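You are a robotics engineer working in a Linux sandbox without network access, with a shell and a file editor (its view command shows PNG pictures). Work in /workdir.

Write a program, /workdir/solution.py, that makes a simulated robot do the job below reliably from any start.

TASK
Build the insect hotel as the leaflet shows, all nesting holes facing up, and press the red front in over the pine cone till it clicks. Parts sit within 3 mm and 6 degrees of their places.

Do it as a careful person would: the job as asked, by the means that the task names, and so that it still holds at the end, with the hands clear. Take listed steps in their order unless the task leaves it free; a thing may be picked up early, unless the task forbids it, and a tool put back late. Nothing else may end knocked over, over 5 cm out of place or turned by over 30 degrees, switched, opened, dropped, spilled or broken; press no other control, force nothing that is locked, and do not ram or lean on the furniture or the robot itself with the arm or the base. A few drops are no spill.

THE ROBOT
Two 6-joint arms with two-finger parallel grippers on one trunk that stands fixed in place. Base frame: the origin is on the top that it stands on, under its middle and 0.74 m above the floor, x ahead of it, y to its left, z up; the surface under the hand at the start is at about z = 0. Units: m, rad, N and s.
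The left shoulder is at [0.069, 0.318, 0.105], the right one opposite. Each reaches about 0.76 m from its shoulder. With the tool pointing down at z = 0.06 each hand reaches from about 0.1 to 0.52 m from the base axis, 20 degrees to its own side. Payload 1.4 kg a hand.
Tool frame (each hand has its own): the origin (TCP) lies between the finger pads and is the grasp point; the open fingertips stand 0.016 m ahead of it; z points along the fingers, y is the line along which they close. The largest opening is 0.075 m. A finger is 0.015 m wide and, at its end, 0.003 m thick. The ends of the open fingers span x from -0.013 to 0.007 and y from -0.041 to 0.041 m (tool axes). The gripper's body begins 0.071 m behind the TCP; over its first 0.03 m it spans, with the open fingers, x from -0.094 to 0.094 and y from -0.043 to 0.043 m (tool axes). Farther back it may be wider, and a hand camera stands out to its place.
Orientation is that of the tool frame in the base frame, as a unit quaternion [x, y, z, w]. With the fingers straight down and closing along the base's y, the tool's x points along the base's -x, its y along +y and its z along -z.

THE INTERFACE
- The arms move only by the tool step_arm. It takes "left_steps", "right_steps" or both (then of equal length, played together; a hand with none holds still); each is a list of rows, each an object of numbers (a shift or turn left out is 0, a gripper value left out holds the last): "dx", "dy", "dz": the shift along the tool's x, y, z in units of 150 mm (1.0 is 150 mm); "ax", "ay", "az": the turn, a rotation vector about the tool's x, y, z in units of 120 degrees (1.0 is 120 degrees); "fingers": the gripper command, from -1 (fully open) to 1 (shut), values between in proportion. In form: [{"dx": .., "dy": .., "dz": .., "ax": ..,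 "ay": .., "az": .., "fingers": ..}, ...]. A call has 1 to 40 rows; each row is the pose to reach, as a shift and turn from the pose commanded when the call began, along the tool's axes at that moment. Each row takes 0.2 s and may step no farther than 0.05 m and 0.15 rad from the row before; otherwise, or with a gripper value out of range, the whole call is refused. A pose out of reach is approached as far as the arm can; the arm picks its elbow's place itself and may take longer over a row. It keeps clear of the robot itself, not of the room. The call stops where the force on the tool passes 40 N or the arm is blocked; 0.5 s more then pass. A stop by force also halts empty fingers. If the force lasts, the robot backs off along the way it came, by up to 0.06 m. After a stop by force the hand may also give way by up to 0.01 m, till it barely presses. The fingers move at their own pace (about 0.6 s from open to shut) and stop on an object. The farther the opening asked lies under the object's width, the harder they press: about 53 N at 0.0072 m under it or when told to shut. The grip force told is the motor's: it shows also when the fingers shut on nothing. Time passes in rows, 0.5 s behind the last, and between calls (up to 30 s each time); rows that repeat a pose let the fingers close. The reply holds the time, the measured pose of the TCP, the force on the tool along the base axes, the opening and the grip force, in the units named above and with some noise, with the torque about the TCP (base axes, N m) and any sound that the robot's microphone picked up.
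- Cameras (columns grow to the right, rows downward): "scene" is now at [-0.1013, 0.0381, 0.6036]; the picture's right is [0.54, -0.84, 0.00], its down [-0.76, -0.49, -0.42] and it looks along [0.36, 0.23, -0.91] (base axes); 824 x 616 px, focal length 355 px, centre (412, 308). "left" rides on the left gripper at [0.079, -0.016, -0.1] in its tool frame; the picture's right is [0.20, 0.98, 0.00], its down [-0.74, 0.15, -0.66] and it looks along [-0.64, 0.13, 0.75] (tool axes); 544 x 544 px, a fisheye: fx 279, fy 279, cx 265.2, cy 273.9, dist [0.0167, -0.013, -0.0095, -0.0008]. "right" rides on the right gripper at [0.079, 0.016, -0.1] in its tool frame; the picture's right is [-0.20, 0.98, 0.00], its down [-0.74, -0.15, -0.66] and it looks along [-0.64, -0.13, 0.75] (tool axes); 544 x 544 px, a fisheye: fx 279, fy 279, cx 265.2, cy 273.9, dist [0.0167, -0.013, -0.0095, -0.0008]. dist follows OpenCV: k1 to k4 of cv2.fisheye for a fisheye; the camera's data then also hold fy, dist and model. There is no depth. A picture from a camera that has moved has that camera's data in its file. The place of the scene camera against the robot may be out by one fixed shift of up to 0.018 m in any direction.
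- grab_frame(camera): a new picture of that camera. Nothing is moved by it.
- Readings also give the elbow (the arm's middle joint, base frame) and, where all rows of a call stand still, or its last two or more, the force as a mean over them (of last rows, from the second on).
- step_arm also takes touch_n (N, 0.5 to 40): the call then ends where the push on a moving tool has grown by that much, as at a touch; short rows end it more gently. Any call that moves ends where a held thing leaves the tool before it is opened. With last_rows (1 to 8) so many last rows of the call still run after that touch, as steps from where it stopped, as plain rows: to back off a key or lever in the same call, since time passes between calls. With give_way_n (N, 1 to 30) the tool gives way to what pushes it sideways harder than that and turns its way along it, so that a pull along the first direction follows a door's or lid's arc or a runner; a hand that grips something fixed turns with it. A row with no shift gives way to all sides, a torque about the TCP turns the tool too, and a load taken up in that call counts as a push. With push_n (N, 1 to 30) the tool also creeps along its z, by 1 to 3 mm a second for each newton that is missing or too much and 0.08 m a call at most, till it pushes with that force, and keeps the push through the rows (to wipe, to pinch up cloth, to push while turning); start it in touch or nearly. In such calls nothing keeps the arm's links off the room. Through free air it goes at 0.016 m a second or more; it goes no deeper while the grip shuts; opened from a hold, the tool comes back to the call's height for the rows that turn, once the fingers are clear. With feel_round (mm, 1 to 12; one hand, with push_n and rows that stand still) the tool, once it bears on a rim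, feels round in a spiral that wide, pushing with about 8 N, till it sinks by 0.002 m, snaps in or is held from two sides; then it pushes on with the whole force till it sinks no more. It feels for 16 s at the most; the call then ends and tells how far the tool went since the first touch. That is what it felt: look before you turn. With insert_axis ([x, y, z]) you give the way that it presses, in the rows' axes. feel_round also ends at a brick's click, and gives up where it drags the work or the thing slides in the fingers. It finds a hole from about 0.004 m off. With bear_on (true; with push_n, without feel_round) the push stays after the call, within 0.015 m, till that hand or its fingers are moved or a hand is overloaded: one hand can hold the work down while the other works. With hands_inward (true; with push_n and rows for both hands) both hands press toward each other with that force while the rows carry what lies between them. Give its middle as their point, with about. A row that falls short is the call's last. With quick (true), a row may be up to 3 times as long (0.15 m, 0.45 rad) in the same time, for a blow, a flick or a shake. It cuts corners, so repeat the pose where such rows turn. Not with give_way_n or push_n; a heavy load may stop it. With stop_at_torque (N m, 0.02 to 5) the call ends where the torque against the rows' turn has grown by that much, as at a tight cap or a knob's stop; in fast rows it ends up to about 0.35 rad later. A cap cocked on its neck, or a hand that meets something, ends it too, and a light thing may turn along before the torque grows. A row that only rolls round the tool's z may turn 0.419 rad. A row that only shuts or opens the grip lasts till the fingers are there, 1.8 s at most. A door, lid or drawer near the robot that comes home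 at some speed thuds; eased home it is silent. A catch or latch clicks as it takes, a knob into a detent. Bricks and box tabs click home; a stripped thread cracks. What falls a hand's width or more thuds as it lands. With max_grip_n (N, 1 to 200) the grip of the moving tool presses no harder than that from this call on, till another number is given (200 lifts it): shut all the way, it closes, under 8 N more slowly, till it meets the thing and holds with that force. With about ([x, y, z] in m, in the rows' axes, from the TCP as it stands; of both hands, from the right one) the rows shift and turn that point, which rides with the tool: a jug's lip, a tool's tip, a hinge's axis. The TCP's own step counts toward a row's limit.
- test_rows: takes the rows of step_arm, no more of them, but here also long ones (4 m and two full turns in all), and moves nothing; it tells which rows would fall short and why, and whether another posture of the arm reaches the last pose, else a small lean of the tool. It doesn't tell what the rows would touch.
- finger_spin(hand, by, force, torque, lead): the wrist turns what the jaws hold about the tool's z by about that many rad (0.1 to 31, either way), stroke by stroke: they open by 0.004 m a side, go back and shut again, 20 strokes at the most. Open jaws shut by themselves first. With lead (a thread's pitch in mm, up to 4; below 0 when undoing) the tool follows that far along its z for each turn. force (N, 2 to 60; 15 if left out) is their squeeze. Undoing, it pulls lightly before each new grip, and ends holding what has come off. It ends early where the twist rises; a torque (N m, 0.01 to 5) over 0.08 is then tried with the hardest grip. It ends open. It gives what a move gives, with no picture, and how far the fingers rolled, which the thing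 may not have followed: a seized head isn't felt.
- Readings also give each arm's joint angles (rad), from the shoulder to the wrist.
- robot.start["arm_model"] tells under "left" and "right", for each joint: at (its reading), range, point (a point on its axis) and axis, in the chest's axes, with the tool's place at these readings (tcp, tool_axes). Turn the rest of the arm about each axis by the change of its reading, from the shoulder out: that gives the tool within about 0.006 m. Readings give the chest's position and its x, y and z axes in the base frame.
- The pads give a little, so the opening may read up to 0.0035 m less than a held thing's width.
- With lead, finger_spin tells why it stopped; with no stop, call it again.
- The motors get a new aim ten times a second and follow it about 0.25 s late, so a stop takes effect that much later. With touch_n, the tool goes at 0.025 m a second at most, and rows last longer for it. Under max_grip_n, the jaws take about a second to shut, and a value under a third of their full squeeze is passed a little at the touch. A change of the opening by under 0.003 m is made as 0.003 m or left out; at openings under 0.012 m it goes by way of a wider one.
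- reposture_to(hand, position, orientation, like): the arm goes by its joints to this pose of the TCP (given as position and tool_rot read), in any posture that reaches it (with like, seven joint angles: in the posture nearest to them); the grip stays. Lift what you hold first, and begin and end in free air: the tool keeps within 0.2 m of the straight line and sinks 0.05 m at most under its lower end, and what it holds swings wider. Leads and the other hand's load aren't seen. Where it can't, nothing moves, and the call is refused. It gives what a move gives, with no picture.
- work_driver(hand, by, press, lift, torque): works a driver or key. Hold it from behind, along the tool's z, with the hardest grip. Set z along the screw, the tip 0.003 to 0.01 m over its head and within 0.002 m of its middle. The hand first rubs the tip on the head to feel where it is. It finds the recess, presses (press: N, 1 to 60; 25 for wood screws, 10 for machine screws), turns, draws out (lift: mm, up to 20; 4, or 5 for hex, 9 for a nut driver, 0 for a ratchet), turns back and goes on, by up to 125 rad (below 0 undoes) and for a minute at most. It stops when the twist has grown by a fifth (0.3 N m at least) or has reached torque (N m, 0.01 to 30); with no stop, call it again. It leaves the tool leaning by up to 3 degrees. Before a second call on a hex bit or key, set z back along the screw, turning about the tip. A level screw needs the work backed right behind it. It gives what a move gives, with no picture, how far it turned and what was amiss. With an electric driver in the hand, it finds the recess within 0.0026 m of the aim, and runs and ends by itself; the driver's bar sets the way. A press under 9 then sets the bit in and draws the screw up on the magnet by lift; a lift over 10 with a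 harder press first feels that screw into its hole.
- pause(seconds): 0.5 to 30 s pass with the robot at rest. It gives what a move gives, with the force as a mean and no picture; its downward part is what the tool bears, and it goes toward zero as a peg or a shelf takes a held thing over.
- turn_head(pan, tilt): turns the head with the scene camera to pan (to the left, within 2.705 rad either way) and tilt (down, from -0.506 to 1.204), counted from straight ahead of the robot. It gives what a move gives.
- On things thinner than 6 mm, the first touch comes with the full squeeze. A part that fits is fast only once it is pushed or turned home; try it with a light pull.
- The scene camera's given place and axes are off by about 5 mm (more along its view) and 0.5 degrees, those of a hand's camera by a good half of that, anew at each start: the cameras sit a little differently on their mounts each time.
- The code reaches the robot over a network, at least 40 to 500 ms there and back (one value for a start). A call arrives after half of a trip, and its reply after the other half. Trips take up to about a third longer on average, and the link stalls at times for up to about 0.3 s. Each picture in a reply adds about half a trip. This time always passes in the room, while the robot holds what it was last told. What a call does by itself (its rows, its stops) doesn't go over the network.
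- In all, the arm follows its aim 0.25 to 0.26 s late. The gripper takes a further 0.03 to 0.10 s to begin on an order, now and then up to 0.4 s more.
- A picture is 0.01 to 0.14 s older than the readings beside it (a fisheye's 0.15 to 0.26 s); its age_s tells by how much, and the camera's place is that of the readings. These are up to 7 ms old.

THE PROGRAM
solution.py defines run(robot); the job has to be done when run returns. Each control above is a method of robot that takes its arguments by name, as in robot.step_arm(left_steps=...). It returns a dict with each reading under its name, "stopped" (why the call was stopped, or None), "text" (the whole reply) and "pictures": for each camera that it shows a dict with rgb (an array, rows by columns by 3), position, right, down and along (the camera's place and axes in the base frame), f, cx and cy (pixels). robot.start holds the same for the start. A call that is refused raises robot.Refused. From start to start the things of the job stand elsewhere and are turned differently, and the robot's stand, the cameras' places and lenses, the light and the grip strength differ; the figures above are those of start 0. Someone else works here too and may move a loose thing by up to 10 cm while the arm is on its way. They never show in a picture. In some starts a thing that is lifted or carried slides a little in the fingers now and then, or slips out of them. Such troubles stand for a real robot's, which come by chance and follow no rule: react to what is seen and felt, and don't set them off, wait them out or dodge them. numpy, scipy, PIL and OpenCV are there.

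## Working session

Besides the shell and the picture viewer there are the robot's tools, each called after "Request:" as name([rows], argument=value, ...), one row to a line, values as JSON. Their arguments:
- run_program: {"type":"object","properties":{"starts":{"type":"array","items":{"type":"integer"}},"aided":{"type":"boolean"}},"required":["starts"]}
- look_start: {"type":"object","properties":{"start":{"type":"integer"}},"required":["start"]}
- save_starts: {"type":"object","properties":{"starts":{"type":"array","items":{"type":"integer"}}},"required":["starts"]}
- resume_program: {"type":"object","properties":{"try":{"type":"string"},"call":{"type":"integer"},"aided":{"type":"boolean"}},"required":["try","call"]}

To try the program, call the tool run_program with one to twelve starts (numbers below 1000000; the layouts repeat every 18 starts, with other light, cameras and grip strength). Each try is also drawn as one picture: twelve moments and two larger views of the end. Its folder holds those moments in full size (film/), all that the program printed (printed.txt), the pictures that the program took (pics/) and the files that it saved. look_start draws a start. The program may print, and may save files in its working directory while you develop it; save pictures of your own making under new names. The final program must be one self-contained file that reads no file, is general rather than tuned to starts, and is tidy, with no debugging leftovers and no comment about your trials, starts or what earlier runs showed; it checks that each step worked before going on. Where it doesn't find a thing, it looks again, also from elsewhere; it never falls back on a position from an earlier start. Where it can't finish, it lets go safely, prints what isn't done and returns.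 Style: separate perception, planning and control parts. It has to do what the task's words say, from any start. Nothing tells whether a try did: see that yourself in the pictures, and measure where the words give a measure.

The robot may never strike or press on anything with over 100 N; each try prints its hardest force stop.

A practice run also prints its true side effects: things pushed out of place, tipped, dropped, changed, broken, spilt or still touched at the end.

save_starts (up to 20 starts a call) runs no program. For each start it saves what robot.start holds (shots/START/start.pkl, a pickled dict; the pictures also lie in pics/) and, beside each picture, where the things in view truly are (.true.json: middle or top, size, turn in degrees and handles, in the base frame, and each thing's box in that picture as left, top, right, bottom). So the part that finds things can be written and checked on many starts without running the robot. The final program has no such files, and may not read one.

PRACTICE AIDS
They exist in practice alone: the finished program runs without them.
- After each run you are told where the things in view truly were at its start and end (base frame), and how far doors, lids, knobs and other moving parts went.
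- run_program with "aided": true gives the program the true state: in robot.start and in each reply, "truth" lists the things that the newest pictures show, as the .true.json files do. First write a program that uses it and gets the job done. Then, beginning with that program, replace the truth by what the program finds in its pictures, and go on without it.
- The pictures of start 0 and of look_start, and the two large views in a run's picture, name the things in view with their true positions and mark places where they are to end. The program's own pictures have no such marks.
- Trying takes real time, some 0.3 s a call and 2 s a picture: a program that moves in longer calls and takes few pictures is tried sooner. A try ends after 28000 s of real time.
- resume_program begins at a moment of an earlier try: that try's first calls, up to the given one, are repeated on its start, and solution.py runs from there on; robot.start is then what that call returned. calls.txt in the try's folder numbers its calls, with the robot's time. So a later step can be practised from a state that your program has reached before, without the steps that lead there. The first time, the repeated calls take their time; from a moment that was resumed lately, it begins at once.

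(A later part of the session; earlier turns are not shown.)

```bash
cd /workdir; ls src dev bak; wc -l src/*
```

```text
08:53 run 025 = full aided 72..81 (bak/src_run025)
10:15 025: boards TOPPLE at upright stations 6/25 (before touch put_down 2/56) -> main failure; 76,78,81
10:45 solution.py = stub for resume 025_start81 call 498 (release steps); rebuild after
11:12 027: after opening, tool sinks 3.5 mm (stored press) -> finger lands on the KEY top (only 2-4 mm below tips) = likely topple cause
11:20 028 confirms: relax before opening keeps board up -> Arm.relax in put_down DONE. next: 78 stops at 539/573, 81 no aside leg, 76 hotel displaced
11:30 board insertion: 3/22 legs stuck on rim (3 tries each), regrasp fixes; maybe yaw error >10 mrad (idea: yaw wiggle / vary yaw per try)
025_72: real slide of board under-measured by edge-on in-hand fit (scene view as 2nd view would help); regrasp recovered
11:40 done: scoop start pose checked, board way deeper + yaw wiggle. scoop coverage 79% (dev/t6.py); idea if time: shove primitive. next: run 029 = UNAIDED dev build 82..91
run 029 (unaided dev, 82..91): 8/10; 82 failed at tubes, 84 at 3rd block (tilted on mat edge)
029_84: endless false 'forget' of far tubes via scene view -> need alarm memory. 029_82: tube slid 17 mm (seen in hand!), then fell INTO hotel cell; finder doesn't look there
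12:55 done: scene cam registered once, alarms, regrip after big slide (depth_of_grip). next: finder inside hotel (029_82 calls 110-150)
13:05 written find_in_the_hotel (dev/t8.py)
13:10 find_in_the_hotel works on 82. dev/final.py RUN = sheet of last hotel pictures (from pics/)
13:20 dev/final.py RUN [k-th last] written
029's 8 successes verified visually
15:15 board in-hand: keep unmoved fit if turn >35 mrad gains <0.06
15:15 run 030 = unaided dev 92..101 (bak/src_run030)
run 030: 9/10? 95 failed (board fell, lay at (232,-202,20) not found/reached); 101 'not sure tube'. tally unaided 20
030: tube 13 (17.3,-66.6) ended 4.7/5.3 mm off (+y, toward bundle) in 95/97 -> over the 3 mm limit => 030 really 8/10. Must fix (A). (B) 95: key-down board over mat edge had no scoop plan -> shove primitive
16:30 A plan: tube 14's way drags tube 13 (+y); new way N1 (meet bundle first, slide -y along tube 13), far-middle tube last step +x, no jiggle for deep round parts; dev/x6.py = stepwise experiment (aided)
run 031 = x6 aided 102..109 (starts used to 109)
031: new tube-14 way restores tube 13 in 8/8, all <=2.3 mm. A done. Look at 031_105 brick 'don't get round' (also 029_87), 031_106, 030_98, 030_99
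030_95: board TOPPLED at station (not a slip; cause not seen). Plan: experiment on release (raise between opening stages), + better scoop coverage/shove
17:20 doing: single-stage release at stations; Planner.shove + Builder.shove (Leg with width 0); dev/t11.py = scoop coverage map (poor at x<=0.22); then dev/x7.py experiment (repeated board put-downs + forced topple)
bak:
sol_015.py
src_013
src_1400
src_1540
src_1700
src_1935
src_2020
src_run020
src_run022
src_run024
src_run025
src_run029
src_run030

dev:
G.pkl
H17.pkl
ba.py
base.py
bh.py
build.sh
bund.py
cal0.py
cal1.py
cal2.py
cell.py
cone2.py
cone3.py
cone4.py
cone5.py
cone6.py
cone7.py
cone8.py
cone9.py
cones.pkl
det.py
detall.sh
e1.py
e2.py
e3.py
e4.py
ed.py
ends.py
ends2.py
ends3.py
final.py
fing.py
flip.py
front.py
front2.py
geo.py
geo2.py
hooks.py
inhand.py
ins.py
k0.py
keep.py
keep2.py
keep3.py
keep4.py
keep5.py
keep6.py
keep7.py
kin.py
lg.sh
lib.py
ls_truth.py
marks.py
mis.sh
mock.py
near.py
orth.py
plan.py
pp.py
r1.py
refind.py
scene0.pkl
scene1.pkl
scene10.pkl
scene11.pkl
scene12.pkl
scene13.pkl
scene14.pkl
scene15.pkl
scene16.pkl
scene17.pkl
scene2.pkl
scene3.pkl
scene4.pkl
scene5.pkl
scene6.pkl
scene7.pkl
scene8.pkl
scene9.pkl
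seated.py
sec.sh
seg.sh
sheet.py
show.py
slips.py
story.py
t.py
t1.py
t10.py
t11.py
t2.py
t3.py
t4.py
t5.py
t6.py
t7.py
t8.py
t9.py
topple.py
tr.py
truecam.py
x1.py
x2.py
x3.py
x4.py
x5.py
x6.py

src:
a_geometry.py
b_kit.py
c1_view.py
c2_calibration.py
c3_scene.py
c4_finder.py
d1_room.py
d2_planner.py
e_control.py
f1_workshop.py
f2_builder.py
   278 src/a_geometry.py
   276 src/b_kit.py
   230 src/c1_view.py
    79 src/c2_calibration.py
   156 src/c3_scene.py
   233 src/c4_finder.py
   168 src/d1_room.py
   213 src/d2_planner.py
   151 src/e_control.py
   313 src/f1_workshop.py
   336 src/f2_builder.py
  2433 total
```

```bash
cd /workdir; cat src/d2_planner.py src/e_control.py
```

```text
def way_up(tools):
    """The direction nearest to straight up in which open fingers come off what lies between them."""
    closing = tools[..., :3, 1]
    return unit([0, 0, 1] - closing * closing[..., 2:])


def hovering(tools, corners):
    """The tool poses, drawn back along their way up till the fingertips are clear of a part with these corners."""
    up = way_up(tools)[..., None, :]
    height = np.sum(corners * up, axis=-1).max(axis=-1) - np.sum(apply(tools, FINGERTIPS) * up, axis=-1).min(axis=-1)
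    drawn = tools.copy()
    drawn[..., :3, 3] += up[..., 0, :] * (height[..., None] + 12 * MM)
    return drawn


SCOOPS = np.array([np.eye(4)] + [shift(0, 12 * MM * side, 10 * MM) @ turn(0, -25 * DEG * side)
                                 @ shift(0, -40 * MM * side, -16 * MM) for side in SIDES])


def lower_finger(tools):
    """The side (1 or -1) of the finger that is right under the other one, or 0."""
    return -(tools[..., 2, 1] / 0.9).astype(int)


def scooping(tools):
    """The tool poses for grasps that may be level, at the edge of a board that lies on its key.

    There the hand slants and opens fully, so that its lower finger goes under the edge and tips the board up.
    """
    return tools @ SCOOPS[lower_finger(tools)]


def drawn_back(tools):
    """Where scooping tools start to slide along the ground."""
    drawn = tools.copy()
    drawn[..., :2, 3] -= 16 * MM * tools[..., :2, 2]
    return drawn


def flanking(point, normal):
    """Tool poses that have the tips of the shut fingers at this point and a flank of them facing along the level normal."""
    yaw = np.arctan2(normal[1], normal[0])
    tools = np.array([turn(2, yaw + side * np.pi / 2) @ turn(1, np.pi + pitch * DEG)
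                      for side in SIDES for pitch in range(-40, 50, 10)])
    tips = apply(tools, FINGERTIPS)
    tools[:, :3, 3] = point - np.column_stack([tips[..., :2].mean(axis=1), tips[..., 2].min(axis=1)])
    return tools


class Leg:
    """One carry: the arm takes the thing with `grasp` (the tool in the thing's axes), opened to `opening`.

    It brings it to the pose `station` on the table, or else into its seat; either turned by `symmetry`.
    With a `width` of zero, the shut fingers only shove it there.
    """

    def __init__(self, thing, arm, grasp, width, opening, station, symmetry):
        self.thing, self.arm, self.grasp, self.width = thing, arm, grasp, width
        self.is_scoop = lower_finger(thing.pose @ grasp) != 0
        self.opening = FULL_OPENING if self.is_scoop else opening
        self.station, self.symmetry = station, symmetry


class Planner:
    """Chooses part, arm and grasp, by way of stations on the table where no one grasp does it all.

    Its cost tables have the axes arm, pose, symmetry and grasp.
    """

    CLEARANCES, RELEASE, ELBOW_ROOM, REGRASP = (18 * MM, 8 * MM), 6 * MM, 0.16, 2.5

    def __init__(self, scene, arms, obstacles, kind):
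        self.scene, self.arms, self.obstacles, self.kind = scene, arms, obstacles, kind

    def _costs(self, arm, poses, tools, openings, obstacles, seat=None):
        """What it costs the arm to hold the part in each pose with that tool pose, and to open the fingers there."""
        way = [tools, hovering(tools, apply(poses, self.kind.shape.corners))]
        if seat:
            way += [self.scene.hotel @ step @ inverse(poses[0]) @ tools for step in (seat.above, seat.way[-1])]
        postures = np.array([arm.model.angles(step, 2) for step in way])
        margin, ease = arm.kinematics.margin(postures).min(axis=0), leeway(arm, postures).min(axis=0)
        frames = arm.model.frames(np.nan_to_num(postures[0]))
        drop = np.maximum(-headroom(frames, openings, obstacles), 0)
        if seat and seat.hand is not None:
            drop = np.where(gap(tools, self.scene.hotel @ seat.hand)[1] < 3 * DEG, 0.0, 1.0)
        crowding = np.clip((-headroom(frames, openings, obstacles, True) - drop) / (10 * MM), 0, 1)
        costs = np.maximum(1 - ease / 0.25, 0) ** 2 + np.maximum(0.04 - ease, 0) / 0.025 + 6 * (ease < 0)
        costs += drop / (15 * MM if seat else 0.6 * MM) + 0.5 * crowding
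        costs += 1 + tools[:, 2, 2] + 3 * np.abs(tools[:, 2, 1])
        if seat and self.kind is FRONT:
            costs += np.linalg.norm(frames[:, 3:5, :2, 3] - tools[:, None, :2, 3], axis=2).sum(axis=1) / 0.1
        if seat and self.kind in (BOARD, BLOCK):
            costs += 1.5 * self.REGRASP * (tools[:, 2, 2] > -np.cos(36 * DEG))
        for setback in arm.setbacks:
            distance = np.linalg.norm(tools[:, :2, 3] - setback[:2, 3], axis=1)
            costs += 3 * np.exp(-(distance / 0.025) ** 2 - (gap(tools, setback)[1] / 0.35) ** 2)
        return np.where((margin > 0.04) & (ease > -0.12) & (drop <= (seat.drop if seat else 3 * MM)), costs, np.inf)

    def _table(self, poses, clearance, without=None, seat=None):
        """The costs of all grasps of the part in these poses, with the fingers opened by so much."""
        kind = self.kind
        tools = poses[:, None, None] @ (kind.symmetries[:, None] @ kind.grasps)
        costs = np.full((len(self.arms), *tools.shape[:3]), np.inf)
        scoops = (lower_finger(tools) != 0) & kind.at_thin_edge & (without is not None)
        tools[scoops] = scooping(tools[scoops])
        for arm, table in zip(self.arms, costs):
            chosen = np.argwhere((tools[..., 2, 2] < -0.3) & (scoops | (np.abs(tools[..., 2, 1]) < (0.75 if without else 0.55))))
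            chosen = chosen[arm.kinematics.margin(arm.kinematics.angles(tools[tuple(chosen.T)])) > -0.03]
            obstacles = self.obstacles(arm, without)
            for first in range(0, len(chosen), 1000):
                index = pose, _, grasp = tuple(chosen[first:first + 1000].T)
                openings = np.where(scoops[index], FULL_OPENING, np.minimum(kind.widths[grasp] + clearance, FULL_OPENING))
                table[index] = self._costs(arm, poses[pose], tools[index], openings, obstacles, seat)
            index = np.nonzero(scoops & np.isfinite(table))
            if len(index[0]):
                at_start = self._costs(arm, poses[index[0]], drawn_back(tools[index]), FULL_OPENING, obstacles)
                table[index] = np.maximum(table[index], at_start)
        return costs

    def _stations(self, without=None):
        """Poses in which the part can be put down on free and even ground."""
        kind, obstacles = self.kind, Obstacles(self.scene.bodies(without))
        places = apply(self.scene.jig, grid((-0.2, 0.2), (-0.545, 0.5), 0.015))
        places[:, 2] = self.scene.ground(places)
        reach = np.min([np.linalg.norm(places[:, :2] - arm.kinematics.base[:2], axis=1) for arm in self.arms], axis=0)
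        places = places[(reach > 0.17) & (reach < 0.42) & (places[:, 2] < (MAT_TOP + 1) * MM)]
        stations = []
        for rest in kind.rests:
            turns = len(kind.symmetries) if rest is UPRIGHT else 1
            for yaw in np.arange(0, 360 / turns, 30) * DEG:
                pose = shift(z=-apply(rest, kind.shape.corners)[:, 2].min()) @ turn(2, yaw) @ rest
                footprint = places[:, None] + apply(pose, kind.inside) * 1.15
                free = places[(obstacles.height(footprint, 3).max(axis=1) < places[:, 2] + 2 * MM)
                              & (np.abs(self.scene.off_the_mat(footprint)).min(axis=1) > 10 * MM)
                              & (np.ptp(self.scene.ground(footprint), axis=1) == 0)]
                if len(free):
                    middle = np.linalg.norm(free - [0.2, 0, 0], axis=1).argmin()
                    stations += [make_pose(place) @ pose for place in free[spread_out(free, middle, 40 if turns > 2 else 14)]]
        return np.reshape(stations, (-1, 4, 4))

    def _best_leg(self, things, targets, stations):
        """The cheapest leg and its cost, given the cost table of the places to go to: the seat, then the stations."""
        best, least = None, np.inf
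        onward = targets.min(axis=(1, 2))[:, None, None] + self.kind.grasp_costs
        for thing, (narrow, clearance) in itertools.product(things, enumerate(self.CLEARANCES)):
            costs = self._table(thing.pose[None], clearance, thing) + onward + 0.7 * narrow + thing.troubles
            if costs.min() < least:
                least = costs.min()
                arm, _, symmetry, grasp = np.unravel_index(costs.argmin(), costs.shape)
                target, turned = np.unravel_index(targets[arm, ..., grasp].argmin(), targets.shape[1:3])
                symmetry, width = self.kind.symmetries[symmetry], self.kind.widths[grasp]
                best = Leg(thing, self.arms[arm], symmetry @ self.kind.grasps[grasp], width, min(width + clearance, FULL_OPENING),
                           stations[target - 1] if target else None, self.kind.symmetries[turned] @ inverse(symmetry))
        return best, least

    def toward(self, seat, things):
        """The first leg of the best way to get one of these things into the seat, or None."""
        only = things[0] if len(things) == 1 else None
        targets = into_seat = self._table((self.scene.hotel @ seat.pose)[None], self.RELEASE, only, seat)
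        leg, cost = self._best_leg(things, into_seat, None)
        if cost > self.REGRASP + 1:
            stations = self._stations()
            at_stations = self._table(stations, self.CLEARANCES[0])
            for _ in range(4):
                onward = at_stations + targets.min(axis=(1, 2))[:, None, None] + self.kind.grasp_costs
                targets = np.hstack([into_seat, at_stations + onward.min(axis=(0, 2, 3))[:, None, None] + self.REGRASP])
            leg, cost = self._best_leg(things, targets, stations)
        log("plan", self.kind.name, cost, into_seat.min(axis=(1, 2, 3)))  # dev
        return leg

    def aside(self, thing, place):
        """A leg that only takes this part well away from a place, or None."""
        stations = self._stations()
        stations = stations[np.linalg.norm(stations[:, :3, 3] - place, axis=1) > self.ELBOW_ROOM]
        costs = self._table(np.array([thing.pose, *stations]), self.CLEARANCES[0])
        costs[:, 0] = np.inf
        costs[:, 1:] += self.REGRASP * (1 - stations[:, 2, 2, None, None])
        return self._best_leg([thing], costs, stations)[0]

    def shove(self, thing):
        """For a flat part that no hand can take, a leg that shoves it to where one is likely to, or None."""
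        obstacles, points = Obstacles(self.scene.bodies(thing)), apply(thing.pose, self.kind.shape.points)
        ground, best, least = self.scene.ground(thing.position[None])[0], None, np.inf
        axes = [unit(side * axis * [1, 1, 0]) for axis in thing.pose[:3, :3].T for side in SIDES if abs(axis[2]) < 0.5]
        for normal, offset, length in itertools.product(axes, (-0.025, 0, 0.025), (0.05, 0.1, 0.15)):
            behind = ((points - thing.position) @ normal).min() - 12 * MM
            start = thing.position + behind * normal + offset * np.cross([0, 0, 1], normal)
            moves = np.outer(np.linspace(0, length, 16), unit(thing.position - start))
            if obstacles.headroom(points + moves[4:, None], 0).min() < -4 * MM:
                continue
            goal = shift(*moves[-1, :2], self.scene.ground(thing.position + moves[-1:])[0] - ground) @ thing.pose
            doubts = nudged(goal, [[0, 0, 0, 0, 0, yaw] for yaw in (-0.2, 0, 0.2)])
            onward = np.minimum(self._table(doubts, self.CLEARANCES[0], thing).min(axis=(0, 2, 3)), 12).mean() + 5 * length
            tools = flanking(np.append(start[:2], ground + 4 * MM), normal)
            for arm in self.arms if onward < least else ():
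                room = self.obstacles(arm, thing)
                costs = onward + np.max([self._costs(arm, thing.pose[None], shift(*move) @ tools, 0.0, room)
                                         for move in moves[::3]], axis=0)
                if costs.min() < least:
                    least, grasp = costs.min(), inverse(thing.pose) @ tools[costs.argmin()]
                    best = Leg(thing, arm, grasp, 0.0, 0.0, goal, np.eye(4))
        log("shove", least)  # dev
        return best

    def refuge(self, arm):
        """A station at which the arm can put down what it holds, or None."""
        poses = (self._stations(arm.held)[:, None] @ self.kind.symmetries).reshape(-1, 4, 4)
        poses = poses[(poses @ inverse(arm.grip))[:, 2, 2] < -0.3]
        opening = min(arm.opening + self.CLEARANCES[0], FULL_OPENING)
        costs = self._costs(arm, poses, poses @ inverse(arm.grip), opening, self.obstacles(arm, arm.held))
        return poses[costs.argmin()] if np.isfinite(costs).any() else None


# =============================================================================
# Control
# =============================================================================

class Arm:
    """One arm: its readings, its moves and what it holds (`held`, at the pose `grip` in the tool's axes).

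    `setbacks` are tool poses at which something went wrong for it.
    """

    STIFFNESS = np.array([80.0, 80.0, 80.0, 10.0, 10.0, 10.0])
    FRICTION = np.array([3.0, 4.5, 4.0, 4.0, 4.5, 4.0]) / 1000

    def __init__(self, robot, hand):
        self.robot, self.hand, self.reply = robot, hand, robot.start
        self.kinematics = Kinematics(hand, robot.start)
        self.model = Calibration(self.kinematics, inverse(self.reading) @ View(self.picture()).pose)
        self.rest = np.array([1.3 if hand == "left" else -1.3, -0.1, 0, -0.15, 0, 0])
        self.aim, self.aim_is_known = self.angles, False
        self.trim, self.drag = np.zeros(6), np.zeros(6)
        self.held = self.grip = None
        self.span, self.sounds, self.setbacks = 0.0, "", []

    @property
    def reading(self):
        return make_pose(self.reply[self.hand + "_position"],
                         Rotation.from_quat(self.reply[self.hand + "_tool_rot"]).as_matrix())

    @property
    def angles(self):
        return self.kinematics.angles(self.reading)

    @property
    def tool(self):
        return self.model.tool(self.angles)

    @property
    def opening(self):
        return self.reply[self.hand + "_width"]

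    def has_heard_a_click(self):
        return "snap" in self.sounds or "click" in self.sounds

    def has_lost_its_load(self):
        if self.reply["stopped"]:
            self.reply = self.robot.pause(seconds=1.0)
        return self.opening < self.span - 4.5 * MM

    def picture(self):
        return self.robot.grab_frame(camera=self.hand)["pictures"][self.hand]

    def _play(self, postures, opening=None, **options):
        """Commands one posture a row. Tells whether the robot went through all of them."""
        postures = np.clip(postures, self.kinematics.limits[0] + 0.01, self.kinematics.limits[1] - 0.01)
        for first in range(0, len(postures), 40):
            part = postures[first:first + 40]
            changes = difference(inverse(self.kinematics.tool(self.aim)) @ self.kinematics.tool(part), np.eye(4))
            rows = [dict(zip(("dx", "dy", "dz", "ax", "ay", "az"), row))
                    for row in (changes / np.repeat([0.15, 120 * DEG], 3)).tolist()]
            if opening is not None:
                rows[0]["fingers"] = float(np.clip(1 - 2 * opening / FULL_OPENING, -1, 1))
            self.reply = self.robot.step_arm(**{self.hand + "_steps": rows}, **options)
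            self.aim = part[-1]
            self.sounds += str(self.reply.get("heard") or "")
            trace_call(self, len(rows))  # dev
            if self.reply["stopped"] or any("out of reach" in key for key in self.reply):
                self.aim, self.aim_is_known, self.drag = self.angles, False, np.zeros(6)
                return False
        return True

    def confirm_aim(self):
        """After a stop the commanded pose is only roughly known: sets it anew. For free air only."""
        if not self.aim_is_known:
            pose = self.kinematics.tool(self.aim)
            with contextlib.suppress(self.robot.Refused):
                self.reply = self.robot.reposture_to(
                    hand=self.hand, position=pose[:3, 3].tolist(), like=self.reply[self.hand + "_joint angles"],
                    orientation=Rotation.from_matrix(pose[:3, :3]).as_quat().tolist())
                self.aim_is_known = True

    def exertion(self, angles, point, force):
        """How far beyond these angles the soft joints must be commanded to exert the force at the point."""
        return self.kinematics.torques(angles, point, force) / self.STIFFNESS

    def _sag(self, angles):
        if not self.held:
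            return np.zeros(6)
        return self.exertion(angles, (self.kinematics.tool(angles) @ self.grip)[:3, 3], [0, 0, self.held.kind.weight])

    def swing(self, postures, opening=None):
        """Goes from posture to posture, easing in and out at each; briskly if the hand is empty."""
        self.trim, self.drag = np.zeros(6), np.zeros(6)
        rows = [self.aim]
        for posture in postures:
            start, end = rows[-1], posture + self._sag(posture)
            tools = self.kinematics.tool(np.linspace(start, end, 21))
            distance, angle = gap(tools[1:], tools[:-1])
            count = 2 + int(20 * np.pi / 2 * max(distance.max() / (0.024 if self.held else 0.045), angle.max() / 0.14))
            rows += [start + (end - start) * (1 - np.cos(np.pi * (row + 1) / count)) / 2 for row in range(count)]
        return self._play(np.array(rows[1:] + rows[-1:]), opening)

    def glide(self, tools, pace=3 * MM, opening=None):
        """Takes the tool slowly along straight lines through these true poses, by `pace` a row.

        Each joint is commanded ahead by as much as its friction holds it back.
        """
        postures = [self.aim - self.trim - self._sag(self.aim) - self.FRICTION * self.drag]
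        for tool in tools:
            if self.kinematics.margin(self.model.angles(tool)) < -0.02:
                raise Mishap("a pose is out of reach")
            start = self.model.tool(postures[-1])
            distance, angle = gap(tool, start)
            count = 1 + int(max(distance, 0.08 * angle) / pace)
            postures += list(self.model.angles(nudged(start, np.outer(np.arange(1, count + 1) / count, difference(tool, start)))))
        rows = []
        for before, posture in zip(postures, postures[1:]):
            self.drag = np.clip(self.drag + (posture - before) / 0.003, -1, 1)
            rows.append(posture + self.trim + self._sag(posture) + self.FRICTION * self.drag)
        return self._play(np.array(rows + rows[-1:]), opening)

    def settle(self, tool, point, tolerance=2 * MM):
        """Corrects the command until a point (in the tool's axes) is within tolerance of where this pose puts it."""
        wanted = self.model.angles(tool)
        for _ in range(3):
            if np.linalg.norm(apply(self.tool, point) - apply(tool, point)) < tolerance:
                return
            correction = np.clip(0.6 * (wanted - self.angles), -0.02, 0.02)
            self.trim = self.trim + correction
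            self._play(np.array([self.aim + correction] * 2))

    def relax(self):
        """Commands the arm to where it is, so that it presses on nothing."""
        self.swing([self.angles])

    def open(self, opening):
        self._play(np.array([self.aim] * 3), opening)

    def shut(self, squeeze=200):
        self._play(np.array([self.aim] * 4), 0.0, max_grip_n=squeeze)
        self.span = self.opening

    def bear_down(self, angles, point, forces):
        """From these angles pushes the point (in the tool's axes) with each force in turn, without leaning the tool."""
        point = apply(self.kinematics.tool(angles), point)
        rows = [self.aim]
        for force in forces:
            end = angles + self.exertion(angles, point, force)
            rows += list(np.linspace(rows[-1], end, 2 + int(np.abs(end - rows[-1]).max() / 0.025))[1:])
        return self._play(np.array(rows[1:] + rows[-1:]))
```

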